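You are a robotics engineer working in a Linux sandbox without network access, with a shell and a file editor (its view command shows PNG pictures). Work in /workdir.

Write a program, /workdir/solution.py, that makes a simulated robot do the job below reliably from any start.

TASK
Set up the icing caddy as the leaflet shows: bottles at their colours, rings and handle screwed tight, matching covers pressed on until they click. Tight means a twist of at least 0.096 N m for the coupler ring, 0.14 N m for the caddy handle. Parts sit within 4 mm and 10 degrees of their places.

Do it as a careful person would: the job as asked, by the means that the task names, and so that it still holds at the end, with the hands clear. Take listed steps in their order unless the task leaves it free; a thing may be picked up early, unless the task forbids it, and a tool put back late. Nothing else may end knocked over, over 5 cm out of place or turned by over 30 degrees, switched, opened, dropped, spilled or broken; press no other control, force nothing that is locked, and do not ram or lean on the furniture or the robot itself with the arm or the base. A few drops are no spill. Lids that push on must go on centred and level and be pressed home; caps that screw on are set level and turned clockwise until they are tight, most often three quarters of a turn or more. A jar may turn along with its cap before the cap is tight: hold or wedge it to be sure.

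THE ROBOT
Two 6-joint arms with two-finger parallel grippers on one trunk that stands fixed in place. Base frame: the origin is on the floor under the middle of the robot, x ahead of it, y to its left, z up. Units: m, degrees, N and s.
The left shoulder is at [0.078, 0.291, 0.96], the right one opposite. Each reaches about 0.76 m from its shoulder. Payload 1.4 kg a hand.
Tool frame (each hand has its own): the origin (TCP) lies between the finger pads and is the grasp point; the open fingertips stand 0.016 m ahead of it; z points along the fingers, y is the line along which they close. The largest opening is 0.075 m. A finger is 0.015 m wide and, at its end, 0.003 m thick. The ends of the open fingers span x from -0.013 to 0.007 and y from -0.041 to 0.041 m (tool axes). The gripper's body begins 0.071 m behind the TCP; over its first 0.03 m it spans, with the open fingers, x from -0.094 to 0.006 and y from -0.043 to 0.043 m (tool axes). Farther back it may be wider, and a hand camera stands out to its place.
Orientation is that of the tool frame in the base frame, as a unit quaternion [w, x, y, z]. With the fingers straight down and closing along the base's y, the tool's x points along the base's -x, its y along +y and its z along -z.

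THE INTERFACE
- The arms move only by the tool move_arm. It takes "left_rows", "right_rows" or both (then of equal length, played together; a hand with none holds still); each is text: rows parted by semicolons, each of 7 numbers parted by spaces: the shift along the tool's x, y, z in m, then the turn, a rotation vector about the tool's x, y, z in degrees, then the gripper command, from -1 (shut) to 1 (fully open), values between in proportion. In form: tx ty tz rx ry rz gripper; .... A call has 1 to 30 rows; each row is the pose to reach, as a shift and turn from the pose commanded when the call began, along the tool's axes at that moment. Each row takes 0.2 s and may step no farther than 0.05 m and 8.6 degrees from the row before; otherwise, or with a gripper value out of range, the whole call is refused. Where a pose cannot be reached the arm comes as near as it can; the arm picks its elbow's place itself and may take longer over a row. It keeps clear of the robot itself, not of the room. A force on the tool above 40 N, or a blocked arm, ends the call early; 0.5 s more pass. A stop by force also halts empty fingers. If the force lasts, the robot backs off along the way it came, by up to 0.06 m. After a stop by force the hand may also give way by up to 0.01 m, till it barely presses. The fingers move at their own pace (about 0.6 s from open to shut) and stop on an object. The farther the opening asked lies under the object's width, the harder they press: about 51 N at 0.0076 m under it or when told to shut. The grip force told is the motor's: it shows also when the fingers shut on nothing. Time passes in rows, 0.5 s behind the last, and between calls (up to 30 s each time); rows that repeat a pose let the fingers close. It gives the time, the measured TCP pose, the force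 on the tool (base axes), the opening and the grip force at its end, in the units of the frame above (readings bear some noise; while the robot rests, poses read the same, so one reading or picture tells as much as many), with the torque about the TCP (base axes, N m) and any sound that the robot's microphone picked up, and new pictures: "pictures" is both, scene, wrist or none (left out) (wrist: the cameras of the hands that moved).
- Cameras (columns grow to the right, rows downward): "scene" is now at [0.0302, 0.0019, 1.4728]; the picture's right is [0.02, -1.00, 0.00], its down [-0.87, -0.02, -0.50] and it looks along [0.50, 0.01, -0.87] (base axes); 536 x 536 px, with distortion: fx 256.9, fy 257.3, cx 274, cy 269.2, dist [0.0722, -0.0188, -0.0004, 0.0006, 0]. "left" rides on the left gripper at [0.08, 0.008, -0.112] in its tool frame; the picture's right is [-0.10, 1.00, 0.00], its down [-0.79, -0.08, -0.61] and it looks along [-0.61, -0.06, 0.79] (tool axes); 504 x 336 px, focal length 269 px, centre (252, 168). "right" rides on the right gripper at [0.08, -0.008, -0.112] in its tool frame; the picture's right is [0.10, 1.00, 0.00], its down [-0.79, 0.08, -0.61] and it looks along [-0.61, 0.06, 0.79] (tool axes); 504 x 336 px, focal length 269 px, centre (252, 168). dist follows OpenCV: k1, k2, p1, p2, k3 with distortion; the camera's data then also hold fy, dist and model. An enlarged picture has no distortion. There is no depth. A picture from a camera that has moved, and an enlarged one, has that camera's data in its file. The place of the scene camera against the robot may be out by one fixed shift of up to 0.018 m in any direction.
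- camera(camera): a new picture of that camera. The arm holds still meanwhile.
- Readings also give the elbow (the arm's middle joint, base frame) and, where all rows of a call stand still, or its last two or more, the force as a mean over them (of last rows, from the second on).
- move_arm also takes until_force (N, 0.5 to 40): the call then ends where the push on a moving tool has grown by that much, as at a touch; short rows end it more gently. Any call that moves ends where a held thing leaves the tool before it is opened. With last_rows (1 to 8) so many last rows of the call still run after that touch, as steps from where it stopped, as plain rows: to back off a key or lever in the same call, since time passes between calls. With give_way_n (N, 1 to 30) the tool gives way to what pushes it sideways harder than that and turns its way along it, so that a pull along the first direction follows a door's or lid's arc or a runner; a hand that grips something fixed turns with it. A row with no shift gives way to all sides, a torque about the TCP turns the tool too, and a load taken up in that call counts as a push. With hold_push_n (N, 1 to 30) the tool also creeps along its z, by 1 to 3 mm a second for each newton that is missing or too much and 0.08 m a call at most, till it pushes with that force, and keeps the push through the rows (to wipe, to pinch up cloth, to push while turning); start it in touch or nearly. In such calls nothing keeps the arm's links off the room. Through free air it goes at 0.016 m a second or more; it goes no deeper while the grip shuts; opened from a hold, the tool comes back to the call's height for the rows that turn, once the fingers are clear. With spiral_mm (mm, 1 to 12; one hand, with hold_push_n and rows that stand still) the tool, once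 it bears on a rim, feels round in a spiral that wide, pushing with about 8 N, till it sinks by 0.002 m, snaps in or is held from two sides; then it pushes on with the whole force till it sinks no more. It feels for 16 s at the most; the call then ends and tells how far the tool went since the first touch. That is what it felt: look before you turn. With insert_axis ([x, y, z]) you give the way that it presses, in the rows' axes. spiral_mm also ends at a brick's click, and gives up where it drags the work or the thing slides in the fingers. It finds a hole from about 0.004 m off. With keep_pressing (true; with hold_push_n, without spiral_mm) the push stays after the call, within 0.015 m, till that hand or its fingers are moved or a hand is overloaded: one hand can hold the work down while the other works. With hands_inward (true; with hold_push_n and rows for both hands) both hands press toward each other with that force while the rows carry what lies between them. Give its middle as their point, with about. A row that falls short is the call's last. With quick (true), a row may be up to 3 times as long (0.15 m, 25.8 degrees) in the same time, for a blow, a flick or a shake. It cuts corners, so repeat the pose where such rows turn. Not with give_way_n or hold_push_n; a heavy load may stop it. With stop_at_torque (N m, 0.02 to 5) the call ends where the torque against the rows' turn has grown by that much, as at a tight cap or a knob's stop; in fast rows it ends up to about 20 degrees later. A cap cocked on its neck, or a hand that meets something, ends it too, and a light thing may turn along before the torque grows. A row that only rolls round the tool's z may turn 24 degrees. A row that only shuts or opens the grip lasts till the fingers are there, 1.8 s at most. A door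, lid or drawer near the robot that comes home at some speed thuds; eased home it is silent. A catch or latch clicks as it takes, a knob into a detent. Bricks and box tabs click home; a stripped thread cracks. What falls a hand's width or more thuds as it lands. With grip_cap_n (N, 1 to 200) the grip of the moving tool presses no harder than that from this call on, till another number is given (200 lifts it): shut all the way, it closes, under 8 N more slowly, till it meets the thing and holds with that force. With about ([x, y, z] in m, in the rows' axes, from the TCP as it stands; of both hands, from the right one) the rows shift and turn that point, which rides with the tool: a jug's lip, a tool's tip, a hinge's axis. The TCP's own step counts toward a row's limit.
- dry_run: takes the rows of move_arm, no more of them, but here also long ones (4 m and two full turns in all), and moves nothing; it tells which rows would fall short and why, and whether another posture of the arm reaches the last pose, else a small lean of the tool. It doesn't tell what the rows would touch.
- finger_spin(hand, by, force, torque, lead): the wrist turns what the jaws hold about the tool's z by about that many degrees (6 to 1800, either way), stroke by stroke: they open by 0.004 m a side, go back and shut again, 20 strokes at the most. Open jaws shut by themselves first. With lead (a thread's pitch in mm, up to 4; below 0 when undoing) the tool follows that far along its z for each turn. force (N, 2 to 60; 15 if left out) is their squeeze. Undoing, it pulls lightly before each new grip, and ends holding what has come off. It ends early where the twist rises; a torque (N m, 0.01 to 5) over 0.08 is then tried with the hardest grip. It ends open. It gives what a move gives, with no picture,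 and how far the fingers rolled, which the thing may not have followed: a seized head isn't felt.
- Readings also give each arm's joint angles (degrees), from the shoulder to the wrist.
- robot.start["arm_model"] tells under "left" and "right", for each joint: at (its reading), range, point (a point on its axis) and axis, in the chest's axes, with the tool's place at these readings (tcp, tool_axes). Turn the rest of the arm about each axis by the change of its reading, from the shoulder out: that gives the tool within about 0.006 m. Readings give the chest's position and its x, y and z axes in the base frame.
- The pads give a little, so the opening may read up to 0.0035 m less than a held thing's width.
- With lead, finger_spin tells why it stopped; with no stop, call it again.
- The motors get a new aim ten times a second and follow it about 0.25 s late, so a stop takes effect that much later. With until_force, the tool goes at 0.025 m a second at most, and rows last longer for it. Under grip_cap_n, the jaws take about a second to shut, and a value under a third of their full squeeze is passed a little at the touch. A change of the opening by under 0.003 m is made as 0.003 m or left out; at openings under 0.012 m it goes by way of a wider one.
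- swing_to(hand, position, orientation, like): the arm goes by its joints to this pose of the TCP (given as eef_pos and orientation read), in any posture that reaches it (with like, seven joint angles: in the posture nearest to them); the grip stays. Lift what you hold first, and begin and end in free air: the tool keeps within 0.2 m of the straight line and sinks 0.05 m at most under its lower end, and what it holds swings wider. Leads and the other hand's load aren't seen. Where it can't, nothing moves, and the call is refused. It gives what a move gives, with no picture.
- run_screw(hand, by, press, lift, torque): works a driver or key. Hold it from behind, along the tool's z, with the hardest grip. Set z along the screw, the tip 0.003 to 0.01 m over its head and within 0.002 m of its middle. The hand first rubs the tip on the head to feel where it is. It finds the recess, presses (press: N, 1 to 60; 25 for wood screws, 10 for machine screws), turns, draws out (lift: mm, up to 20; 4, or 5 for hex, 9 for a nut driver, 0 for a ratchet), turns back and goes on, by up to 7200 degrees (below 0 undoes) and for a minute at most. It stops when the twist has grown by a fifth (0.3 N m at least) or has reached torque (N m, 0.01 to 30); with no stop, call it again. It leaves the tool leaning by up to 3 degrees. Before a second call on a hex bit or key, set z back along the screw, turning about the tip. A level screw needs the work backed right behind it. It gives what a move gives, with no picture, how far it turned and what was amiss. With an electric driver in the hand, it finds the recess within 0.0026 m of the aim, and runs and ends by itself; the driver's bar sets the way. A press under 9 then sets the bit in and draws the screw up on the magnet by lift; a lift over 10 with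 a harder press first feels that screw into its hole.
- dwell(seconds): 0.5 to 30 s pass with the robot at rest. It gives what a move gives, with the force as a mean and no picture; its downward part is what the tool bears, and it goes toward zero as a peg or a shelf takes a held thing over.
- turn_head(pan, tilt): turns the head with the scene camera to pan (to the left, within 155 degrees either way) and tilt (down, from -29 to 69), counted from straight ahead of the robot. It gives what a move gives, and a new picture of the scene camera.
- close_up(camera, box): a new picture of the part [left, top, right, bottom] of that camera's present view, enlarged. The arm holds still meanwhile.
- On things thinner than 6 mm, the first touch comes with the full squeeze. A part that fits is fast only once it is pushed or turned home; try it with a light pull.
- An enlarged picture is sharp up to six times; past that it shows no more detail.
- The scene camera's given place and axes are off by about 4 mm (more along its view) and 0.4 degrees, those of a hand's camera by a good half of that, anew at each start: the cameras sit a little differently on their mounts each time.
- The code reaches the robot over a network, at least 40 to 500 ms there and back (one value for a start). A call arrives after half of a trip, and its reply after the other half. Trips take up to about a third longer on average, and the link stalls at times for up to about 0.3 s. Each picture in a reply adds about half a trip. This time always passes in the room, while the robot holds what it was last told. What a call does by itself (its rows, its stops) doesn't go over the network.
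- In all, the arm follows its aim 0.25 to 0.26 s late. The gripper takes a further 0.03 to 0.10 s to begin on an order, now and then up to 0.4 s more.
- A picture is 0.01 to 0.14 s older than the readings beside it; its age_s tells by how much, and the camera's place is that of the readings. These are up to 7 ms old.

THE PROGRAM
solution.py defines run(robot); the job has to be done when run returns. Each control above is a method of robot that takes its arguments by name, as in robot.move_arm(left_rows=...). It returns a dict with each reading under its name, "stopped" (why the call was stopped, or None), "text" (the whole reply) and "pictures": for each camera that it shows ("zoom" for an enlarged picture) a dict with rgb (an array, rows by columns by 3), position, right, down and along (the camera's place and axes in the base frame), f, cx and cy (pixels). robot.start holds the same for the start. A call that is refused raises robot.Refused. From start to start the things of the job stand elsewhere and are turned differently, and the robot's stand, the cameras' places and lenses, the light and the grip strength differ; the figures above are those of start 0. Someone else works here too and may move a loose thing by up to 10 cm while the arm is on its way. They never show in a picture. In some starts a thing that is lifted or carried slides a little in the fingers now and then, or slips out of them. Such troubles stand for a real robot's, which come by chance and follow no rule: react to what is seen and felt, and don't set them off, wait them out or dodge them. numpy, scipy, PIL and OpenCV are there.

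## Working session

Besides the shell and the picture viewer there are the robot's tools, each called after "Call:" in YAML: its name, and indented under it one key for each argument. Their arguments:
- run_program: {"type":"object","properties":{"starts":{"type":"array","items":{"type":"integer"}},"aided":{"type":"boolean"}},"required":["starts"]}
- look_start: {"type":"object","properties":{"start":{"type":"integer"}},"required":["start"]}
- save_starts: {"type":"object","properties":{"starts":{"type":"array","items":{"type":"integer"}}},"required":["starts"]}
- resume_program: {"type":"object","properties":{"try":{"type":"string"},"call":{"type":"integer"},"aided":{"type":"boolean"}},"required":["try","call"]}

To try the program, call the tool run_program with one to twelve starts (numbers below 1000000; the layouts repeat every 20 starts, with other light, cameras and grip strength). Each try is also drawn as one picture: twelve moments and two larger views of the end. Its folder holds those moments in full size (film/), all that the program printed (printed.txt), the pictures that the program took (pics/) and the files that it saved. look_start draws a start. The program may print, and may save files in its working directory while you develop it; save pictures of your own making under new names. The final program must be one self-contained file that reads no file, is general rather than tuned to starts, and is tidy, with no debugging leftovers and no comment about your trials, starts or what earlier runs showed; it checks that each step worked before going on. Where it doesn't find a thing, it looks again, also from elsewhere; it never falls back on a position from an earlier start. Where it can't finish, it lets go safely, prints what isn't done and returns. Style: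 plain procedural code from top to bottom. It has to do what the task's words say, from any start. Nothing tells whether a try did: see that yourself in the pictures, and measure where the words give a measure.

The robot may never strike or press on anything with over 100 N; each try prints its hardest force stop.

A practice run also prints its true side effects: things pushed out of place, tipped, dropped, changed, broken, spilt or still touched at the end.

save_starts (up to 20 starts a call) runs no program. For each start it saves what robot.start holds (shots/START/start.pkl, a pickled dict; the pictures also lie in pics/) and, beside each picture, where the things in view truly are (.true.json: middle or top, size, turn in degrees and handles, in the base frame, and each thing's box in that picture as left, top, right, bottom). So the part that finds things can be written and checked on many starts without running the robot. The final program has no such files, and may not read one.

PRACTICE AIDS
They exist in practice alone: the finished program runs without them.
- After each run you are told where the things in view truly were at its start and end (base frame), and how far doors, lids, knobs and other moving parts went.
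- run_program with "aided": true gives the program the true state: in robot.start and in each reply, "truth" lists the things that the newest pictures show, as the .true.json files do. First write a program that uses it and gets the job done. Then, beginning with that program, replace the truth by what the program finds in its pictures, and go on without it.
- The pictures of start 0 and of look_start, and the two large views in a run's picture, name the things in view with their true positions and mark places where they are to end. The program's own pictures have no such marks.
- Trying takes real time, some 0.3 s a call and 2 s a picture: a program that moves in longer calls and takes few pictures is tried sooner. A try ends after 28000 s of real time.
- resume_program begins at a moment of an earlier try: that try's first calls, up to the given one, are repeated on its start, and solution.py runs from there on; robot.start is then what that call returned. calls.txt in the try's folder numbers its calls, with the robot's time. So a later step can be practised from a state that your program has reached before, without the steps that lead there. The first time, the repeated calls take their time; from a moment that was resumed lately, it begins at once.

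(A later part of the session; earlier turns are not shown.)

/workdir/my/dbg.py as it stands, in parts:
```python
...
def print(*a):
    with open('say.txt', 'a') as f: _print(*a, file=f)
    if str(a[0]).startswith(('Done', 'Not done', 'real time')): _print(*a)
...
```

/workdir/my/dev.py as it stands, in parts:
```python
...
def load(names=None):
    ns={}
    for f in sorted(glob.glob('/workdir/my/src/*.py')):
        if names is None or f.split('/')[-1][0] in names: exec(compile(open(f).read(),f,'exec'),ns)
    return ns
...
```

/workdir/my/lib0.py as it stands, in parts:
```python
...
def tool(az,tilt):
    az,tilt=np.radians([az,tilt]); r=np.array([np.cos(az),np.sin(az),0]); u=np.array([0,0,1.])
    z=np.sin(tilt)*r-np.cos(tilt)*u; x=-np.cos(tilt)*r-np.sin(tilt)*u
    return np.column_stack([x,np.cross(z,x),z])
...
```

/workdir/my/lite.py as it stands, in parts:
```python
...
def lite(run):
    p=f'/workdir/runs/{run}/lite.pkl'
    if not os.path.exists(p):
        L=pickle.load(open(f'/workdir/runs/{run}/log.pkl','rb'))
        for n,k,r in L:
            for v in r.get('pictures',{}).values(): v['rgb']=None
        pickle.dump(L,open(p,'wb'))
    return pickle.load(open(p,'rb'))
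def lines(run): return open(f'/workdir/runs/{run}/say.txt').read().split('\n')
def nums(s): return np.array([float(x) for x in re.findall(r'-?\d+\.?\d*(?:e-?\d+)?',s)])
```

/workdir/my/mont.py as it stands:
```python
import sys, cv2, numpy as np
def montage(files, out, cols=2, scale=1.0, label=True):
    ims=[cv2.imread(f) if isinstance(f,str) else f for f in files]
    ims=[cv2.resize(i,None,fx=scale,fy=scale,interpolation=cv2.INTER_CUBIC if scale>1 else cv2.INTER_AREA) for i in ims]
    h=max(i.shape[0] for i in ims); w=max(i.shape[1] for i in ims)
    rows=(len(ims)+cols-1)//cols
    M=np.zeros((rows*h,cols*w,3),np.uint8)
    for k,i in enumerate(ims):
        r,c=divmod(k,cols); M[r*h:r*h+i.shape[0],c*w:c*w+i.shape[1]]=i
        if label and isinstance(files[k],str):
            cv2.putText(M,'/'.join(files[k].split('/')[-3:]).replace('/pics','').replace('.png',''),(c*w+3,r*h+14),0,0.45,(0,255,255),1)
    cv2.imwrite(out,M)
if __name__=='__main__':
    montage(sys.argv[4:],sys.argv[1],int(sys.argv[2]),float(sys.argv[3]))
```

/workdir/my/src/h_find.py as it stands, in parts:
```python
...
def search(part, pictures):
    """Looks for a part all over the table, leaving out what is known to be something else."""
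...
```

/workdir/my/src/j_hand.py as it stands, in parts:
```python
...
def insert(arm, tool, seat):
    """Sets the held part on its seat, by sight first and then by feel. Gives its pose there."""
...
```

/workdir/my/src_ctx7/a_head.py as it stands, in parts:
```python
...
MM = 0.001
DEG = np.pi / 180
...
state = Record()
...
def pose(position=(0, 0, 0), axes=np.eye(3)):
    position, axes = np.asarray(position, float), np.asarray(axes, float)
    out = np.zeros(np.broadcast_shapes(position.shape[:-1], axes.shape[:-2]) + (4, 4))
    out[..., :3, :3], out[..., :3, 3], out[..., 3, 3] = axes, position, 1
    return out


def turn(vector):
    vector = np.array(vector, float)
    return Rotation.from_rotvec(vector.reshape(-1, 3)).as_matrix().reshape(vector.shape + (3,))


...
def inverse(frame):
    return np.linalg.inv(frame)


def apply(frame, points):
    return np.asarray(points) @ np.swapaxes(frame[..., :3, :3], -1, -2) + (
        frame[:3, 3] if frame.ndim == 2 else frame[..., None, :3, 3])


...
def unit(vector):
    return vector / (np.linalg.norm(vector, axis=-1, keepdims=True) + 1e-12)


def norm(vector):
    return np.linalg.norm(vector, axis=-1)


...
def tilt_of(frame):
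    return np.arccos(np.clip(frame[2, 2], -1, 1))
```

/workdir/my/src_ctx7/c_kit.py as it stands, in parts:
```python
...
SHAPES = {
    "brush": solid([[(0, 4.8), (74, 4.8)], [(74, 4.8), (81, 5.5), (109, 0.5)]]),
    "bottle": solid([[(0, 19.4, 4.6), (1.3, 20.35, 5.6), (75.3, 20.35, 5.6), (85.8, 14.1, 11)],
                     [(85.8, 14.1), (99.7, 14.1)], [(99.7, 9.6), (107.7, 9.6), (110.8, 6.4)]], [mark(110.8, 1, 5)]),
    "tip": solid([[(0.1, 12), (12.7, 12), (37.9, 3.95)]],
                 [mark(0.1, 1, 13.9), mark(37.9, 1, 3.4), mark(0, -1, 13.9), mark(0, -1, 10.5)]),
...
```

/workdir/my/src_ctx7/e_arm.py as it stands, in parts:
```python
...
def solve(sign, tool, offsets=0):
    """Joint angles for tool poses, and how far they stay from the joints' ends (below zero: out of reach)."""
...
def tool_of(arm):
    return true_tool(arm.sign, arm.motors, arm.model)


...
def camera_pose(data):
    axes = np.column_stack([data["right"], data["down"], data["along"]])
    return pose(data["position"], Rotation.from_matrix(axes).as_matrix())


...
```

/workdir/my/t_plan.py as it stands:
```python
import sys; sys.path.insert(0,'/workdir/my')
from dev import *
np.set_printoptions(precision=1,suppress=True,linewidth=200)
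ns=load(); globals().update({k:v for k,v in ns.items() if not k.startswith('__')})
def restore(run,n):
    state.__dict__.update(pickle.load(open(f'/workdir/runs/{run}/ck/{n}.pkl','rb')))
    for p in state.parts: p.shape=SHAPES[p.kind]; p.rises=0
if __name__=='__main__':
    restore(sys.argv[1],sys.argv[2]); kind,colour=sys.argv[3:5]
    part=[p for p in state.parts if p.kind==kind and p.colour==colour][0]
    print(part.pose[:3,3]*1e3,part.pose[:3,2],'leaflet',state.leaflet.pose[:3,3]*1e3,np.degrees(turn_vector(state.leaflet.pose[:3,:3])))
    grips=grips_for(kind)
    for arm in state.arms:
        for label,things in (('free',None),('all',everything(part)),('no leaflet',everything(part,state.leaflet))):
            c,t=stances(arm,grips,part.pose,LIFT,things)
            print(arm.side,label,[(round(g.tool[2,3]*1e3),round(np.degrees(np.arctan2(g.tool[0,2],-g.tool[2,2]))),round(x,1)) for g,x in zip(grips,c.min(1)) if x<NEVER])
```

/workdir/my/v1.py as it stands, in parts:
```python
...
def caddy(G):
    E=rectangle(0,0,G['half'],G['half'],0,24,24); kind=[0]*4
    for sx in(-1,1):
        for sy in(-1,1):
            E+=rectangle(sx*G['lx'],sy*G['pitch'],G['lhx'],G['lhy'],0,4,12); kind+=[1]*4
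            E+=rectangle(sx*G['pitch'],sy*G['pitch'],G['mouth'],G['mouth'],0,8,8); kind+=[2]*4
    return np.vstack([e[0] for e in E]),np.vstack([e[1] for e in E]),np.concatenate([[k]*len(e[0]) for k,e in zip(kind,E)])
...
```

```bash
cd /workdir; sed -n '/bottle/,$p' runs/030_start4/say.txt | grep -v -E "caddy|search" | cut -c1-150 | head -64
```

```text
=== CHECKPOINT 72 brush None t 233
[85] PLAN brush left 30 3.0 1 [ 2. 36. 95. 18. 91.  1.] [41. 34. 96. 19. 88. -3.]
[88]   part brush 0.62 99 [-0.56  0.79  1.21] [0.09 0.01 0.  ]
[91]   reach 2 [ 0.15 -1.01 -0.13] 0.26
[92]   width 8.8 9.6
[96]   held 0.68 79 1 [ 1.63  0.15 -0.51] [-0.08  2.04 -0.01]
[96]   seat 0.76 350 [ 0.52 -0.7   0.62]
[98]   reach 1 [ 0.27 -1.12 -0.03] 0.05
[99]   held 0.78 84 1 [ 2.09 -0.09  1.16] [-0.2   0.11  0.1 ]
[99]   seat 0.77 346 [-0.55 -1.47  0.77]
[100]   reach 0 [-0.43  0.9   0.06] 0.08
[101]   lower 18.5 0 [ 0.06 -0.58 17.01]
[102]   lower 0.0 1.5 [-0.74 -0.35  0.26]
[105]   seat 0.77 382 [ 0.76 -0.71  0.64]
[105]   sits left 0.67 94 [ 0.96 -0.99  1.03] 1.4
[105]    TRUTH [([0.407, -0.02, 0.828], -135.0, 0)] believed [402.  -9. 833.]
=== CHECKPOINT 105 bottle yellow t 312
[114] PLAN yellow bottle left 40 3.5 1 [ 12.  32. 107.  -1.  98.  10.] [ 42.  58.  57.  32. 115.  35.]
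[117]   part yellow bottle 0.69 153 [ 1.37  2.07 -0.58] [ 0.11  0.02 -0.77]
[118]   reach 0 [-1.02  0.12 -1.05] 0.18
[119]   width 39.3 41.0
[122]   held 0.41 198 7 [11.38  1.07 -7.59] [  0.24 -17.78  -0.1 ]
[122]   seat 0.72 140 [0.05 0.95 0.99]
Setback: a move is out of reach.
=== CHECKPOINT 122 bottle yellow t 349
[125]   held 0.45 197 7 [-7.68 -0.35  5.05] [ 0.63 -8.01 -0.32]
Setback: something is in the way of the left hand.
=== CHECKPOINT 126 bottle yellow t 366
[128]   held 0.43 130 7 [-9.67 -0.19  0.68] [-0.25 13.51 -0.08]
Setback: something is in the way of the left hand.
=== CHECKPOINT 129 bottle yellow t 376
[131]   held 0.46 131 7 [ 1.1   0.23 -0.5 ] [ 0.57  3.5  -0.55]
Setback: something is in the way of the left hand.
=== CHECKPOINT 132 bottle yellow t 386
[134]   held 0.48 131 7 [-0.15  0.43  0.18] [ 0.49  2.42 -0.55]
Setback: something is in the way of the left hand.
=== CHECKPOINT 135 bottle red t 395
[137]   held 0.46 143 7 [ 0.88  0.26 -0.41] [ 0.36  0.16 -0.34]
Setback: something is in the way of the left hand.
=== CHECKPOINT 138 bottle red t 404
[140]   held 0.46 139 7 [ 0.45  0.24 -0.5 ] [ 0.09 -0.28 -0.19]
Setback: something is in the way of the left hand.
=== CHECKPOINT 141 bottle red t 414
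[143]   held 0.45 141 7 [ 1.44  0.39 -1.09] [ 0.29 -0.96 -0.23]
Setback: something is in the way of the left hand.
=== CHECKPOINT 144 bottle red t 423
[146]   held 0.47 134 7 [-0.26  0.17 -0.51] [ 0.37 -1.76 -0.42]
Setback: something is in the way of the left hand.
=== CHECKPOINT 147 bottle red t 432
[149]   held 0.46 132 7 [-0.22 -0.1  -0.04] [ 0.07 -0.42  0.  ]
Setback: something is in the way of the left hand.
=== CHECKPOINT 150 bottle blue t 442
[152]   held 0.46 131 7 [-0.07 -0.09 -0.39] [-0.02 -0.29  0.27]
Setback: something is in the way of the left hand.
=== CHECKPOINT 153 bottle blue t 452
[155]   held 0.46 125 7 [-0.03  0.21 -0.48] [0.13 0.5  0.03]
Setback: something is in the way of the left hand.
=== CHECKPOINT 156 bottle blue t 461
[158]   held 0.47 149 7 [ 1.59 -0.18 -0.82] [ 0.08 -3.68  0.1 ]
Setback: something is in the way of the left hand.
=== CHECKPOINT 159 bottle blue t 471
[161]   held 0.47 139 7 [ 0.89 -0.32 -0.58] [-0.12  0.65 -0.05]
Setback: something is in the way of the left hand.
=== CHECKPOINT 162 bottle blue t 480
```

```bash
cd /workdir; python3 my/mont.py tmp/m.png 3 0.55 runs/030_start4/dbg/{0117_part,0122_seat,0125_held,0134_held}.jpg runs/030_start5/dbg/1222_part.jpg; ls runs/030_start5/dbg | tail -3; ls runs/030_start5/pics | tail -4; ls runs/030_start5/film; cat my/lite.py
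```

```text
1214_sits.pkl
1222_part.jpg
1222_part.pkl
992_zoom.json
992_zoom.png
995_zoom.json
995_zoom.png
00_0s.png
01_82s.png
02_145s.png
03_239s.png
04_386s.png
05_611s.png
06_843s.png
07_1095s.png
08_1354s.png
09_1671s.png
10_2059s.png
11_2450s.png
import pickle,os,re,numpy as np
def lite(run):
    p=f'/workdir/runs/{run}/lite.pkl'
    if not os.path.exists(p):
        L=pickle.load(open(f'/workdir/runs/{run}/log.pkl','rb'))
        for n,k,r in L:
            for v in r.get('pictures',{}).values(): v['rgb']=None
        pickle.dump(L,open(p,'wb'))
    return pickle.load(open(p,'rb'))
def lines(run): return open(f'/workdir/runs/{run}/say.txt').read().split('\n')
def nums(s): return np.array([float(x) for x in re.findall(r'-?\d+\.?\d*(?:e-?\d+)?',s)])
```

View /workdir/tmp/m.png

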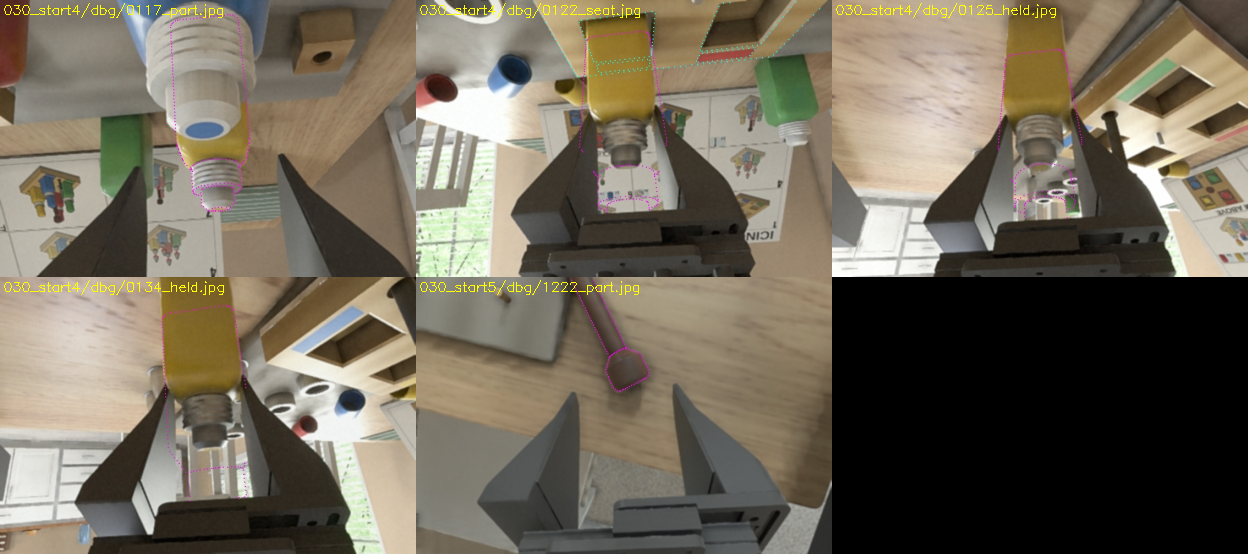

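```bash
cd /workdir; for r in runs/027_start* runs/030_start*; do awk -v r=${r#runs/} '/PLAN/{k=$3" "$4; first=1} /  held /{ if (($3<0.56 || $5>1) && (first || r!~/030_start4$/)) print r, k, $0; first=0}' $r/say.txt; done | cut -c1-150 | head -70; cat my/dev.py
```

```text
027_start0 red bottle [241]   held 0.55 146 7 [-0.59 -0.15  1.52] [ 0.09 -6.54  0.34]
027_start0 green bottle [300]   held 0.64 183 7 [-3.44 -0.66  5.12] [ 0.41 -4.64 -0.  ]
027_start10 red bottle [189]   held 0.51 169 7 [1.38 0.42 2.19] [ 0.47 -6.8   0.09]
027_start12 yellow bottle [147]   held 0.55 111 1 [ 0.83 -0.68  5.69] [-0.43  0.84 -0.09]
027_start12 tip right [579]   held 0.54 72 7 [-1.69  0.15  1.96] [-0.02  0.33 -0.  ]
027_start14 red cover [1228]   held 0.54 80 7 [ 1.37 -0.12 -1.94] [ 0.01 -8.78 -0.03]
027_start14 red cover [1232]   held 0.51 80 7 [ 0.36 -0.08 -0.58] [ 0.12 -1.1   0.17]
027_start18 yellow cover [1261]   held 0.8 105 7 [-5.84 -0.03 -2.73] [ 0.03 -0.36  0.08]
027_start2 yellow bottle [122]   held 0.54 148 7 [ 0.09 -0.73  1.52] [-0.11  1.8  -0.26]
027_start2 red bottle [149]   held 0.6 174 7 [-3.75 -0.67  5.14] [ 0.4  -1.94  0.04]
027_start2 blue bottle [179]   held 0.55 190 1 [-0.84  0.01  1.51] [-0.73  1.05  0.17]
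027_start6 blue bottle [242]   held 0.62 114 7 [-9.83  0.79  4.54] [-0.14 -4.04  0.64]
027_start6 tip right [637]   held 0.56 89 7 [ 0.99  1.56 -0.32] [ 0.01 -4.85 -0.56]
027_start6 tip right [641]   held 0.6 79 7 [ 1.15  0.08 -0.72] [ 0.04 -3.13 -0.11]
027_start7 red bottle [154]   held 0.61 168 7 [-3.06 -0.99  3.16] [ 0.33 -2.72 -0.16]
027_start7 red bottle [169]   held 0.56 175 7 [ 1.13 -0.19  0.43] [ 0.14  4.42 -0.14]
027_start7 green bottle [226]   held 0.59 185 7 [-6.14 -1.38  6.23] [ 0.03 -0.98 -0.26]
027_start7 tip right [501]   held 0.64 110 7 [-0.65  0.53  8.77] [-0.22 25.39  0.01]
027_start8 green bottle [230]   held 0.54 166 7 [ 1.51  0.32 -0.16] [-0.04  1.7   0.23]
027_start8 green bottle [255]   held 0.62 154 7 [-0.81 -0.47  2.87] [-0.05 -2.41 -0.36]
027_start8 green bottle [257]   held 0.61 150 7 [-0.02 -0.03  0.35] [-0.06 -0.77 -0.09]
027_start9 red bottle [155]   held 0.59 150 7 [-0.61  0.34  2.57] [-0.08  4.73 -0.03]
030_start1 yellow bottle [122]   held 0.55 168 7 [ 1.15 -0.03  1.25] [-0.4   0.9  -0.14]
030_start11 red bottle [154]   held 0.43 197 7 [12.02  0.24 -7.37] [ -0.53 -17.54   0.25]
030_start11 red bottle [158]   held 0.54 171 7 [-3.84  1.37  2.68] [ 0.59 12.22  0.03]
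030_start11 red bottle [164]   held 0.52 170 7 [ 0.09  0.22 -0.16] [ 0.24 -0.48 -0.27]
030_start11 red bottle [166]   held 0.53 169 7 [ 0.08  0.11 -0.15] [-0.04 -0.12 -0.15]
030_start11 red bottle [172]   held 0.5 146 7 [-0.14  0.06  0.08] [-0.09  0.06 -0.19]
030_start11 red bottle [176]   held 0.54 198 7 [ 0.79 -0.32  5.05] [-0.1  -5.19  0.24]
030_start11 blue bottle [276]   held 0.62 206 7 [1.16 0.39 2.4 ] [ 0.14 -6.21  0.38]
030_start11 blue bottle [287]   held 0.55 208 1 [-0.39 -0.09 -0.98] [-0.07 -0.84  0.17]
030_start11 blue bottle [297]   held 0.62 208 7 [4.59 0.18 5.4 ] [-0.07  8.41 -0.29]
030_start13 blue bottle [178]   held 0.52 154 7 [-0.65  0.37  2.88] [0.12 1.09 0.17]
030_start13 yellow cover [1070]   held 0.52 83 7 [-1.55 -0.38  1.88] [ 0.03 -0.81 -0.06]
030_start13 yellow cover [1074]   held 0.55 83 1 [-1.    0.08  1.47] [-0.03 -0.49 -0.02]
030_start16 red bottle [197]   held 0.48 145 7 [-3.78 -0.09  2.58] [ 0.07 -2.73 -0.12]
030_start16 red bottle [201]   held 0.49 142 7 [-0.82 -0.09  0.71] [-0.27 -0.89  0.09]
030_start16 red bottle [207]   held 0.49 138 7 [ 0.41  0.03 -0.24] [-0.15 -0.36 -0.03]
030_start16 red bottle [211]   held 0.5 143 7 [-0.01 -0.06  0.07] [-0.02 -0.37 -0.09]
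030_start16 red bottle [217]   held 0.44 139 7 [ 0.46  0.16 -0.46] [-0.01 -0.25 -0.02]
030_start16 red bottle [221]   held 0.49 143 7 [-0.46 -0.08  0.32] [ 0.02  0.12 -0.02]
030_start16 red bottle [229]   held 0.47 137 7 [ 0.23 -0.02 -0.25] [-0.18  0.28  0.05]
030_start16 red bottle [233]   held 0.5 141 7 [-0.08 -0.13  0.11] [-0.12 -0.3   0.08]
030_start16 red bottle [239]   held 0.47 140 7 [-0.04  0.07  0.02] [ 0.    0.15 -0.14]
030_start16 red bottle [243]   held 0.49 142 7 [ 0.46  0.05 -0.53] [-0.08 -0.32  0.1 ]
030_start16 red bottle [249]   held 0.49 142 7 [-0.29 -0.05  0.36] [ 0.01 -0.22 -0.19]
030_start16 red bottle [253]   held 0.49 139 7 [ 0.19 -0.   -0.13] [ 0.1  -0.34  0.02]
030_start16 red bottle [262]   held 0.46 141 7 [ 0.07  0.22 -0.33] [ 0.06  0.05 -0.25]
030_start16 yellow cover [1241]   held 0.38 91 7 [-6.22  0.59 -2.84] [-0.1   6.92  0.09]
030_start17 brush left [125]   held 0.66 66 7 [-1.8  -0.26 -0.22] [ 0.72 -7.83 -0.15]
030_start26 red bottle [161]   held 0.52 158 7 [ 0.78 -0.14  1.7 ] [-0.31  0.13  0.15]
030_start26 red bottle [165]   held 0.52 152 7 [-1.11 -0.2   0.97] [-0.03  0.27  0.19]
030_start26 blue bottle [198]   held 0.49 196 7 [-0.28 -0.18  5.74] [ 0.02 -2.6   0.15]
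030_start26 green bottle [291]   held 0.59 179 7 [-7.17 -1.48  6.23] [ 0.25 -1.42 -0.  ]
030_start26 ring right [938]   held 0.64 118 7 [1.98 0.21 3.56] [ 0.12 -0.44 -0.04]
030_start26 red cover [1269]   held 0.59 90 7 [ 1.48 -0.69 -2.12] [ -0.03 -12.43  -0.21]
030_start27 red bottle [148]   held 0.57 174 7 [-2.19 -0.28  2.5 ] [ 0.14 -3.37 -0.02]
030_start27 tip right [336]   held 0.6 109 7 [-2.36  0.1  -0.32] [ 0.06 22.68  0.04]
030_start34 red bottle [199]   held 0.54 144 7 [ 0.5  -0.6  -1.07] [ 0.46 11.43 -0.78]
030_start34 red bottle [203]   held 0.55 141 7 [-2.85  0.14  1.87] [ 0.02 -2.09  0.1 ]
030_start34 red bottle [210]   held 0.55 141 7 [ 0.17  0.08 -0.14] [-0.01 -0.84  0.23]
030_start34 red bottle [213]   held 0.55 140 1 [-0.04 -0.01  0.07] [0.16 0.03 0.09]
030_start34 red bottle [223]   held 0.55 137 1 [-0.1   0.01  0.11] [ 0.04 -0.03  0.03]
030_start34 red bottle [231]   held 0.52 139 7 [ 0.01  0.08 -0.02] [-0.04 -0.1   0.06]
030_start34 red bottle [237]   held 0.55 139 7 [-0.02 -0.09 -0.03] [ 0.03  0.2  -0.04]
030_start34 red bottle [239]   held 0.55 140 1 [-0.01  0.02  0.07] [0.11 0.01 0.01]
030_start34 red bottle [249]   held 0.54 135 7 [ 0.01 -0.   -0.1 ] [0.01 0.1  0.08]
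030_start34 red bottle [258]   held 0.54 141 7 [-0.13  0.3   1.17] [-0.12 -2.84  0.23]
030_start34 red bottle [283]   held 0.47 154 7 [-0.68  0.42  1.77] [ 0.21  1.36 -0.12]
030_start34 red bottle [286]   held 0.52 156 7 [-0.02 -0.14  0.59] [ 0.16 -0.63 -0.08]
import sys,glob,pickle,json,time
sys.path.insert(0,'/workdir/my')
from mont import montage
def load(names=None):
    ns={}
    for f in sorted(glob.glob('/workdir/my/src/*.py')):
        if names is None or f.split('/')[-1][0] in names: exec(compile(open(f).read(),f,'exec'),ns)
    return ns
import numpy as np, cv2
np.set_printoptions(precision=4,suppress=True,linewidth=180)
def camT(c):
    R=np.column_stack([c['right'],c['down'],c['along']]); u,_,v=np.linalg.svd(R); M=np.eye(4); M[:3,:3]=u@v; M[:3,3]=c['position']; return M
def canvas(pic,k=1,gamma=1): return cv2.resize((np.clip(pic.rgb,0,1)**gamma*255).astype(np.uint8)[...,::-1],None,fx=k,fy=k,interpolation=cv2.INTER_CUBIC)
def dots(im,uv,k=1,col=(255,0,255)):
    for u,v in uv*k:
        if 1<=u<im.shape[1]-1 and 1<=v<im.shape[0]-1: im[int(v-.5):int(v-.5)+2,int(u-.5):int(u-.5)+2]=col
    return im
def crop(im,uv,size):
    c=((uv.min(0)+uv.max(0))/2).astype(int); h=int(max(np.ptp(uv,axis=0).max()*.6,10))
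    p=cv2.copyMakeBorder(im,h,h,h,h,cv2.BORDER_CONSTANT); return cv2.resize(p[c[1]:c[1]+2*h,c[0]:c[0]+2*h],(size,size),interpolation=cv2.INTER_AREA)
def readpic(path):
    d=json.load(open(path.replace('.png','.json'))); d={k:(np.array(v) if isinstance(v,list) else v) for k,v in d.items()}
    d['rgb']=cv2.imread(path)[...,::-1].copy(); return d
def getlog(run):
    L=pickle.load(open(f'/workdir/runs/{run}/log.pkl','rb'))
    for n,k,r in L:
        for v in r.get('pictures',{}).values(): v['rgb']=cv2.imdecode(v['rgb'],1)
    return L
class Replay:
    class Refused(Exception): pass
    def __init__(s,L): s.L=L; s.start=L[0][2]; s.log=[L[0]]; s.last=s.start; s.waited=0; s.truth=None
    def __getattr__(s,name):
        def call(**k):
            i=len(s.log)
            if i>=len(s.L): raise SystemExit('log ends')
            if s.L[i][0]!=name: raise SystemExit(f'call {i}: log has {s.L[i][0]}, program asks {name}')
            s.log.append(s.L[i]); r=s.L[i][2]
            if 'refused' in r: raise s.Refused(r['refused'])
            if 't' in r: s.last=r
            if r.get('truth') is not None: s.truth=r['truth']
            return r
        return call
RUNS=['011_start18']+[f'012_start{s}' for s in (0,1,2,3,6,8,10,11,12,14,15,16)]
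def truths(L):
    seen={}
    for n,k,r in L:
        for t in r.get('truth') or []: seen[(t['name'],tuple(t['centre']))]=t
    return list(seen.values())
def setup(ns,run):
    """state as after find_caddy, plus the survey pictures"""
    L=getlog(run); st=ns['state']; st.__dict__.clear()
    st.arms=[]; st.parts=[]; st.fixtures=[]; st.heard=0; st.white={}
    i=[n for n,k,r in L].index('turn_head'); st.robot=Replay([L[0]]+L[i:]); ns['find_caddy']()
    pics=[ns['make_picture'](r['pictures']['zoom'],st.head_error@ns['camera_pose'](r['pictures']['zoom']),'scene',[]) for n,k,r in L[i+1:i+10]]
    return L,pics
def to_world(ns,L):
    ts=truths(L); cy=min(t['centre'][1] for t in ts if 'ring' in t['name'] and abs(t['centre'][0]-.485)<.002)+.31
    return ns['state'].caddy.pose@np.linalg.inv(ns['pose']((0.475,cy,0.796)))
def moves(ns,L):
    """per move_arm call: index, side, motors before, aims of all rows, motors after, reply, kwargs"""
    g=dict(ns); g['read_tool']=lambda r,s: g['forward'](g['SIDES'][s],g['read_motors'](r,s)); aim={s:g['read_tool'](L[0][2],s) for s in g['SIDES']}; q={s:g['solve'](g['SIDES'][s],aim[s])[0] for s in aim}; out=[]
    for i,(n,k,r) in enumerate(L):
        if 'refused' in r: continue
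        if n=='move_arm':
            s='left' if 'left_rows' in k else 'right'; rows=np.array([x.split() for x in k[s+'_rows'].split(';')],float)
            T=aim[s]@g['pose'](rows[:,:3],g['turn'](rows[:,3:6]*np.pi/180)); a=g['solve'](g['SIDES'][s],T)[0]; a0=g['solve'](g['SIDES'][s],aim[s])[0]
            now=g['read_tool'](r,s); q1=g['solve'](g['SIDES'][s],now)[0]
            stop=bool(r['stopped']) or any('out of reach' in x for x in r)
            out.append(dict(i=i,side=s,q0=q[s],a0=a0,aims=a,q1=q1,r=r,k=k,stop=stop,grip=rows[-1,6])); aim[s]=now if stop else T[-1]; q[s]=q1
        if n=='swing_to':
            s=k['hand']; w,x,y,z=k['orientation']; aim[s]=g['pose'](k['position'],g['Rotation'].from_quat([x,y,z,w]).as_matrix()); q[s]=g['solve'](g['SIDES'][s],g['read_tool'](r,s))[0]
    return out
class Plot:
    def __init__(s,xl,yl,title='',w=270,h=230,gx=None,gy=None):
        s.im=np.full((h,w,3),255,np.uint8); s.xl,s.yl=xl,yl
        for v in np.arange(np.ceil(xl[0]/gx)*gx,xl[1],gx) if gx else []: cv2.line(s.im,s.px(v,yl[0]),s.px(v,yl[1]),(120,)*3 if abs(v)<1e-9 else (220,)*3)
        for v in np.arange(np.ceil(yl[0]/gy)*gy,yl[1],gy) if gy else []: cv2.line(s.im,s.px(xl[0],v),s.px(xl[1],v),(120,)*3 if abs(v)<1e-9 else (220,)*3)
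        cv2.putText(s.im,title,(3,12),0,.4,(0,0,0)); cv2.rectangle(s.im,(0,0),(w-1,h-1),(0,0,0))
    def px(s,x,y): return int((x-s.xl[0])/(s.xl[1]-s.xl[0])*s.im.shape[1]),int((s.yl[1]-y)/(s.yl[1]-s.yl[0])*s.im.shape[0])
    def dot(s,x,y,c=(255,0,0),r=2): cv2.circle(s.im,s.px(x,y),r,c,-1)
```

```bash
cd /workdir; ls runs/030_start11/dbg/01[5-7]* runs/030_start16/dbg/019* runs/030_start34/dbg/0{19,28}* | grep jpg | tr '\n' ' '; python3 my/mont.py tmp/m.png 3 0.55 runs/030_start11/dbg/{0154,0158,0176}_*.jpg runs/030_start16/dbg/0197_*.jpg runs/030_start34/dbg/{0199,0283}_*.jpg  runs/030_start26/dbg/{0161,0198}_*.jpg runs/030_start16/dbg/1241_*.jpg
```

```text
runs/030_start11/dbg/0154_seat.jpg runs/030_start11/dbg/0158_seat.jpg runs/030_start11/dbg/0164_seat.jpg runs/030_start11/dbg/0166_seat.jpg runs/030_start11/dbg/0172_seat.jpg runs/030_start11/dbg/0176_held.jpg runs/030_start16/dbg/0190_part.jpg runs/030_start16/dbg/0197_seat.jpg runs/030_start34/dbg/0194_part.jpg runs/030_start34/dbg/0199_seat.jpg runs/030_start34/dbg/0283_seat.jpg runs/030_start34/dbg/0286_seat.jpg 
```

View /workdir/tmp/m.png

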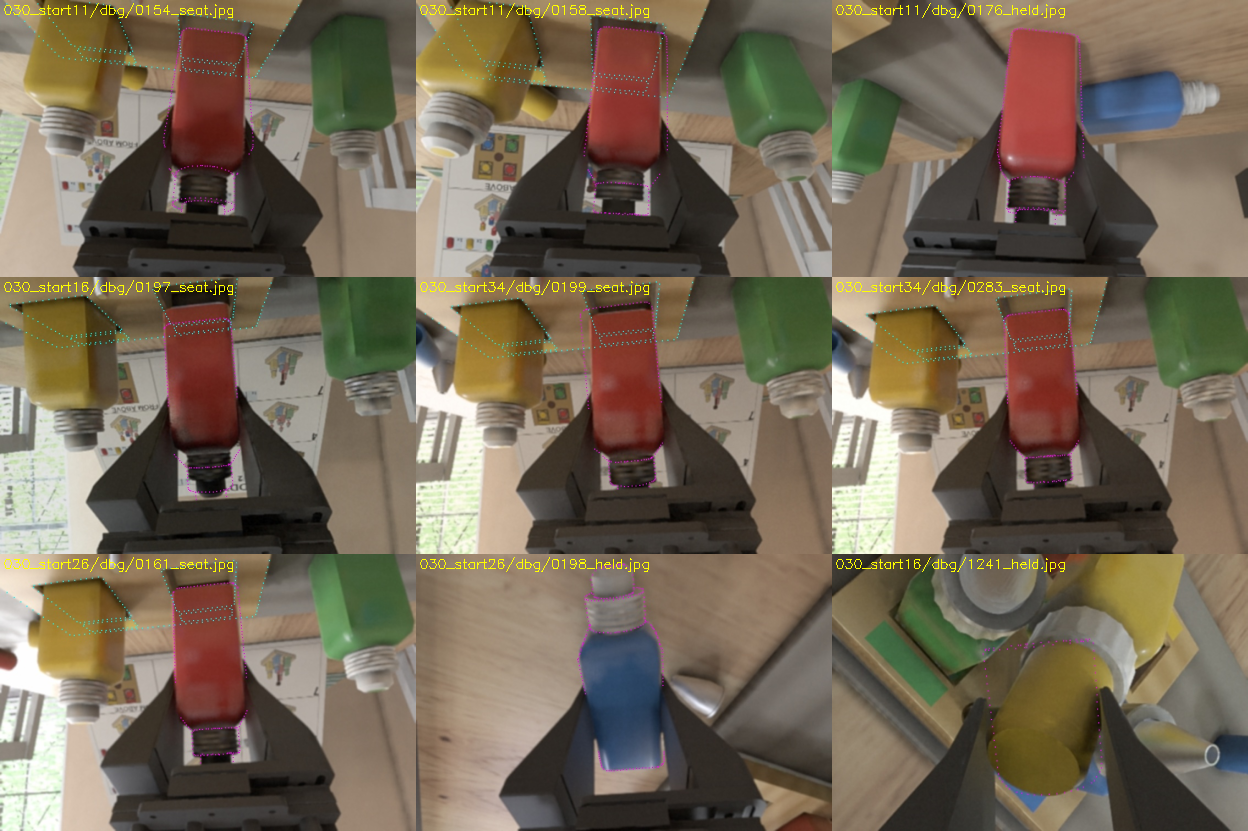

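```bash
cd /workdir; sed -n '/^\[14[0-9]\] PLAN red/,/^\[18[0-9]\]/p' runs/030_start11/say.txt | cut -c1-140 | head -24; cat > tmp/t_tr.py <<'EOF'
import sys; sys.path.insert(0,'/workdir/my')
from lite import *
for s in (1,4,5,11,13,16,17,19,26,27,29,34): L=lite(f'030_start{s}')
L=lite('030_start11')
for n in (149,154,158,176):
    for t in L[n][2].get('truth') or []:
        if t['name']=='red icing bottle': print(n,t)
EOF
python3 tmp/t_tr.py
```

```text
[144] PLAN red bottle right 40 3.2 1 [ 51.  35. 106.  -2.  86.  -4.] [ 35.  44.  82.  17. 111.  28.]
[148]   part red bottle 0.64 237 [0.79 4.84 1.93] [ 0.01  0.19 -0.46]
[150]   reach 1 [-0.51  0.02 -1.16] 0.24
[151]   width 39.4 41.0
[154]   held 0.43 197 7 [12.02  0.24 -7.37] [ -0.53 -17.54   0.25]
[154]   seat 0.67 79 [ 1.92 -0.79  0.24]
[157]   reach 2 [-0.14  0.51  2.72] 0.22
[158]   held 0.54 171 7 [-3.84  1.37  2.68] [ 0.59 12.22  0.03]
[158]   seat 0.69 83 [ 1.43 -1.54  0.81]
[161]   reach 2 [-1.54 -0.45  1.  ] 0.64
[162]   lower 18.5 0 [-3.88 -0.93 27.78]
[163]   lower 29.5 0 [-2.07 -0.46 29.74]
[164]   held 0.52 170 7 [ 0.09  0.22 -0.16] [ 0.24 -0.48 -0.27]
[164]   seat 0.7 79 [ 1.83 -0.76  0.09]
[165]   reach 0 [-0.89 -0.71  0.21] 0.79
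[166]   held 0.53 169 7 [ 0.08  0.11 -0.15] [-0.04 -0.12 -0.15]
[166]   seat 0.72 84 [1.39 0.29 0.06]
[167]   reach 0 [-0.29 -1.04  0.45] 0.96
[168]   lower 18.5 0 [-2.77  0.12 14.04]
[169]   lower 0.0 1.5 [-3.24  0.56  8.12]
[170]   lower 0.0 4 [-3.81  0.81  7.64]
[171]   lower 29.5 0 [-2.01 -1.07 24.15]
[172]   held 0.5 146 7 [-0.14  0.06  0.08] [-0.09  0.06 -0.19]
[172]   seat 0.7 79 [ 2.18 -0.69  0.07]
149 {'name': 'red icing bottle', 'centre': [0.352, 0.09, 0.809], 'size': [0.041, 0.041, 0.111], 'yaw': 56.0, 'tilt': 0, 'foot_top_z': [0.754, 0.865]}
154 {'name': 'red icing bottle', 'centre': [0.51, -0.028, 0.862], 'size': [0.041, 0.041, 0.111], 'yaw': 1.0, 'tilt': 3, 'foot_top_z': [0.806, 0.919]}
158 {'name': 'red icing bottle', 'centre': [0.527, -0.026, 0.852], 'size': [0.041, 0.041, 0.111], 'yaw': 0.0, 'tilt': 12, 'foot_top_z': [0.794, 0.911]}
176 {'name': 'red icing bottle', 'centre': [0.341, 0.081, 0.834], 'size': [0.041, 0.041, 0.111], 'yaw': 60.0, 'tilt': 1, 'foot_top_z': [0.778, 0.89]}
```

```bash
cd /workdir; cat > tmp/t_y.py <<'EOF'
import sys,glob; sys.path.insert(0,'/workdir/my')
from lite import *
np.set_printoptions(precision=1,suppress=True,linewidth=200)
for run in sorted(x.split('/')[-1] for x in glob.glob('runs/030_*')):
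    d={}
    for l in lines(run):
        m=re.search(r'PLAN (?:\w+ )?(brush|bottle|tip|ring|cover|handle) (left|right)',l)
        if m: key=m[2]; kind=m[1]; first=True
        m=re.search(r'  held (.*)',l)
        if m and first:
            v=nums(m[1]); first=False
            if v[0]>.58: d.setdefault(key,[]).append(v[3:9])
    print(run,*[f'{k} n={len(v)} med {np.median(v,0)} sd_y {np.std(np.array(v)[:,1]):.1f} |' for k,v in sorted(d.items())])
EOF
python3 tmp/t_y.py; python3 - <<'EOF'
import cv2
im=cv2.imread('/workdir/runs/030_start11/dbg/0176_held.jpg'); print(im.shape)
cv2.imwrite('/workdir/tmp/m.png',cv2.resize(im[30:480,220:560],None,fx=2,fy=2,interpolation=cv2.INTER_CUBIC))
EOF
```

```text
030_start1 left n=7 med [-0.7 -0.1  1.8 -0.1  0.3  0. ] sd_y 0.1 | right n=1 med [ 1.6  0.6 -1.4 -0.1  0.3  0. ] sd_y 0.0 |
030_start11 left n=6 med [-0.4  0.2  0.8 -0.  -0.4 -0.1] sd_y 0.1 | right n=16 med [ 0.   0.5  0.1  0.   0.4 -0. ] sd_y 0.2 |
030_start13 left n=7 med [ 0.7 -0.1  1.1 -0.1  1.   0. ] sd_y 0.1 | right n=12 med [ 0.1  0.2  0.4  0.1  0.3 -0.1] sd_y 0.1 |
030_start16 left n=10 med [ 0.6  0.2  0.3 -0.  -0.2 -0.2] sd_y 0.2 | right n=12 med [ 0.4 -0.2  0.3  0.   0.4 -0. ] sd_y 0.1 |
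030_start17 left n=1 med [ 1.   0.2 -1.  -0.2  1.9  0.1] sd_y 0.0 |
030_start19 left n=6 med [ 0.8  0.1  0.7 -0.2  0.5  0.1] sd_y 0.1 | right n=13 med [ 0.7  0.2  0.2 -0.   0.3  0. ] sd_y 0.1 |
030_start26 left n=9 med [ 0.4 -0.8  0.6  0.2  0.  -0. ] sd_y 0.3 | right n=15 med [ 0.6  0.2  0.5  0.2 -0.3 -0.1] sd_y 0.3 |
030_start27 left n=9 med [ 0.7 -0.1  0.   0.1  1.1 -0.1] sd_y 0.1 | right n=10 med [-0.   0.5  0.1  0.   0.4 -0. ] sd_y 0.2 |
030_start29 left n=7 med [ 0.7 -0.3 -0.3 -0.   1.  -0. ] sd_y 0.1 | right n=14 med [ 0.1  0.2  0.3  0.1  0.3 -0.1] sd_y 0.1 |
030_start34 left n=3 med [-1.2  0.6  0.6 -0.1 -1.2  0.1] sd_y 0.2 |
030_start4 left n=2 med [-0.5 -0.1  2.6  0.1 -1.6 -0.1] sd_y 0.2 | right n=2 med [-0.4  0.7  1.2  0.4  1.5  0.3] sd_y 0.1 |
030_start5 left n=4 med [ 0.3 -0.6  1.  -0.   0.2  0.1] sd_y 0.2 | right n=12 med [-0.2 -0.1 -0.3  0.2  0.4 -0.1] sd_y 0.1 |
(504, 756, 3)
```

View /workdir/tmp/m.png

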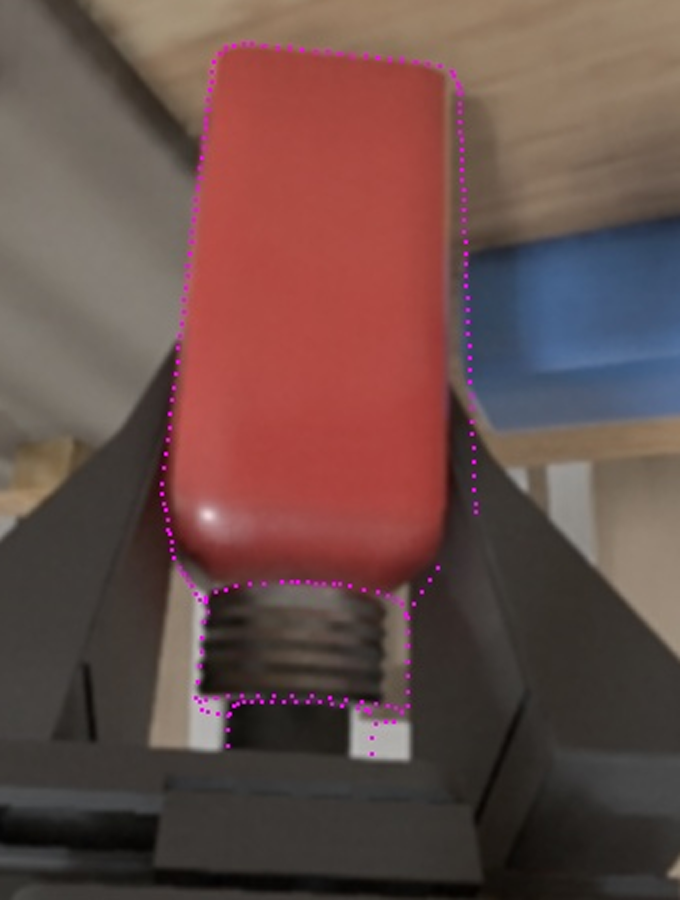

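```bash
cd /workdir; cat > my/mk_held.py <<'EOF'
# test set of in-hand pictures: tmp/held_<run>.pkl
import sys,os; sys.path.insert(0,'/workdir/my')
from t_plan import *
from lite import lines,nums,re
for run in sys.argv[1:]:
    L=pickle.load(open(f'runs/{run}/log.pkl','rb')); out=[]; first=False; k=0
    cy=min(t['centre'][1] for t in L[0][2]['truth'] if 'ring' in t['name'] and abs(t['centre'][0]-.485)<.002)+.31
    C=[t for n,_,r in L[:200] for t in r.get('truth') or [] if t['name']=='icing caddy']
    if C: cy=C[0]['centre'][1]
    W=None
    for l in lines(run):
        m=re.match(r'=== CHECKPOINT (\d+)',l)
        if m:
            ck=m[1]
            if W is None: restore(run,ck); W=state.caddy.pose@inverse(pose((.475,cy,.798)))
        m=re.search(r'PLAN (?:(\w+) )?(brush|bottle|tip|ring|cover|handle) (left|right) (-?\d+)',l)
        if m: colour,kind,side,ang=m.groups(); k=0
        m=re.match(r'\[(\d+)\]   held (.*)',l)
        if not m: continue
        n=int(m[1]); v=nums(m[2]); k+=1
        if k>3: continue
        f=[x for x in os.listdir(f'runs/{run}/dbg') if x.startswith(f'{n:04d}_') and x.endswith('pkl')]
        restore(run,ck); arm=state.arms[side=='right']; d=dict(L[n][2]['pictures']['zoom'])
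        arm.motors=solve(arm.sign,camera_pose(d)@inverse(arm.mount))[0]; tool=tool_of(arm)
        arm.width=next(L[j][2][side+'_gripper_width'] for j in range(n,0,-1) if side+'_gripper_width' in L[j][2])
        found=grip=None
        if f:
            found=inverse(tool)@pickle.load(open(f'runs/{run}/dbg/{f[0]}','rb'))[2][0]; grip=inverse(pose(v[3:6]*MM,turn(v[6:9]*DEG)))@found
        T=[t for t in L[n][2].get('truth') or [] if t['name'].endswith(kind)]
        T=min(T,key=lambda t:norm(apply(W,t['centre'])-tool[:3,3])) if T else None
        if T and norm(apply(W,T['centre'])-tool[:3,3])>.1: T=None
        out.append(dict(run=run,n=n,ck=ck,k=k,kind=kind,colour=colour,side=side,ang=int(ang),d=d,motors=arm.motors,width=arm.width,grip=grip,found=found,support=v[0],
                        centre=None if T is None else apply(W,T['centre']),tilt=T and T['tilt'],tool=tool))
    pickle.dump(out,open(f'tmp/held_{run}.pkl','wb')); print(run,len(out),end='; ',flush=True); del L
EOF
python3 my/mk_held.py 030_start{1,4,5,11,13,16,17,19,26,27,29,34} 027_start{0,2,3,6,7,8,9,10,12,14,15,18}
cat > tmp/t_h1.py <<'EOF'
import sys,glob; sys.path.insert(0,'/workdir/my')
from t_plan import *
H=sum((pickle.load(open(f,'rb')) for f in sorted(glob.glob('tmp/held_*.pkl'))),[])
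cam=np.array([.08,0,-.112])
for kind in SHAPES:
    R=[]
    for h in H:
        if h['kind']==kind and h['k']==1 and h['centre'] is not None and h['found'] is not None:
            c=apply(inverse(h['tool']),h['centre']); ray=unit((c-cam)*[1,0,1]); up=np.cross([0,1,0],ray); B=np.array([ray,up,[0,1,0]])
            e=[B@(apply(h[g],SHAPES[kind].middle)-c)*1e3 for g in ('grip','found')]; t=[np.degrees(tilt_of(h['tool']@h[g]))-h['tilt'] for g in ('grip','found')]
            R.append(np.r_[e[0],t[0],e[1],t[1]])
            if kind=='bottle' and (abs(R[-1][[0,1,4,5]]).max()>4.5): print('   ',h['run'],h['n'],h['colour'],h['ang'],h['support'],R[-1][:4],R[-1][4:])
    if R: R=np.array(R); print(kind,len(R),'med',np.median(R,0),'mad',1.48*np.median(abs(R-np.median(R,0)),0))
EOF
python3 tmp/t_h1.py
```

```text
030_start1 16; 030_start4 20; 030_start5 36; 030_start11 44; 030_start13 40; 030_start16 48; 030_start17 3; 030_start19 38; 030_start26 48; 030_start27 38; 030_start29 41; 030_start34 13; 027_start0 45; 027_start2 43; 027_start3 2; 027_start6 25; 027_start7 42; 027_start8 29; 027_start9 27; 027_start10 48; 027_start12 48; 027_start14 44; 027_start15 0; 027_start18 46; brush 23 med [ 2.5 -3.  -0.1 -0.7  1.9 -1.4 -0.4  0.6] mad [2.3 1.3 0.4 0.3 1.4 1.1 0.7 0.8]
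    027_start0 300 green 30 0.64 [-0.  -3.1 -0.1 -1.7] [ 6.2 -3.1 -0.8  2.4]
    027_start12 147 yellow 130 0.55 [ 0.6 -4.2 -0.1  0.6] [ 5.1 -1.4 -1.   1.5]
    027_start18 201 blue 30 0.64 [ 3.5 -0.3  0.4  0.4] [ 4.7 -0.6  0.5  1.3]
    027_start2 149 red 30 0.6 [ 1.3 -2.   0.8  0.2] [ 7.6 -2.1  0.2  1.9]
    027_start6 242 blue -90 0.62 [-9.6  5.8  1.9 -0.3] [-0.8 -0.   2.3  3.7]
    027_start7 154 red 30 0.61 [ 3.  -0.6  0.8  0.2] [ 7.2 -1.3 -0.2  2.5]
    027_start7 198 blue 40 0.61 [ 2.  -0.2 -0.2  0.2] [5.1 0.8 0.  1.2]
    027_start7 226 green 30 0.59 [ 0.6 -0.9  0.7 -0.9] [ 9.2 -2.3 -0.7  0.1]
    027_start8 120 yellow 40 0.64 [ 4.2 -2.6  1.6 -0.8] [ 5.1 -1.7  1.3  0.6]
    027_start8 172 red 40 0.56 [ 4.8 -0.9 -0.2  0.1] [ 6.2 -1.1 -0.1  1.9]
    027_start9 155 red 40 0.59 [ 3.4  0.7  0.2 -0.8] [6.  2.  0.5 3.8]
    027_start9 185 blue 30 0.59 [-5.2  0.3  0.1  0.1] [0.8 0.3 0.2 0.3]
    030_start11 154 red 40 0.43 [ 3.8 -4.6 -1.5 -2.6] [-10.2   0.5  -1.3  14.3]
    030_start11 276 blue -40 0.62 [ 1.  -6.2 -0.6 -1.8] [ 2.9 -3.8 -0.1  4.1]
    030_start16 136 yellow 40 0.63 [ 2.8 -1.   0.9 -0.4] [5.1 0.2 1.  0.7]
    030_start16 197 red 50 0.48 [ 0.3 -5.7  0.2 -1.9] [ 4.4 -7.5  0.1  0.7]
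    030_start16 289 red 30 0.61 [ 3.6  1.3  0.5 -0.9] [5.  0.4 0.7 1.4]
    030_start19 204 green 40 0.57 [ 4.1  0.1 -0.4 -0.8] [ 4.9  1.4 -0.6  1.3]
    030_start26 291 green 30 0.59 [ 1.1 -0.5 -0.1 -0.9] [10.3 -2.8 -1.6  0.4]
    030_start27 148 red 30 0.57 [ 2.6 -0.1 -1.  -0.9] [ 5.8 -0.4 -1.2  2.3]
    030_start29 187 blue 40 0.71 [ 5.  -0.6 -0.3  0. ] [6.4 0.6 0.3 1.2]
    030_start4 122 yellow 40 0.41 [-13.9 -31.5   0.3  -2.6] [-26.7 -24.7   1.4  14.4]
    030_start4 222 green 40 0.48 [-18.1  -3.1   0.4  -0.3] [-15.1  -4.7  -1.1   6.7]
    030_start4 355 yellow 60 0.47 [ 1.8 -5.5 -0.8 -0.7] [ 4.  -5.9 -0.8  3.7]
    030_start4 415 blue 20 0.62 [-0.6 -3.6 -0.7 -0.8] [ 5.5 -2.7 -1.   4.4]
    030_start4 526 green 20 0.65 [ 2.9 -1.1 -0.2 -0.7] [ 4.8 -1.4  0.6  0.2]
bottle 111 med [ 1.2 -0.8  0.1 -0.4  3.1 -0.4  0.   1. ] mad [1.2 1.3 0.8 0.8 1.2 1.2 0.8 0.9]Traceback (most recent call last):
  File "/workdir/tmp/t_h1.py", line 8, in <module>
    if h['kind']==kind and h['k']==1 and h['centre'] is not None and h['found'] is not None:
                           ~^^^^^
KeyError: 'k'
```

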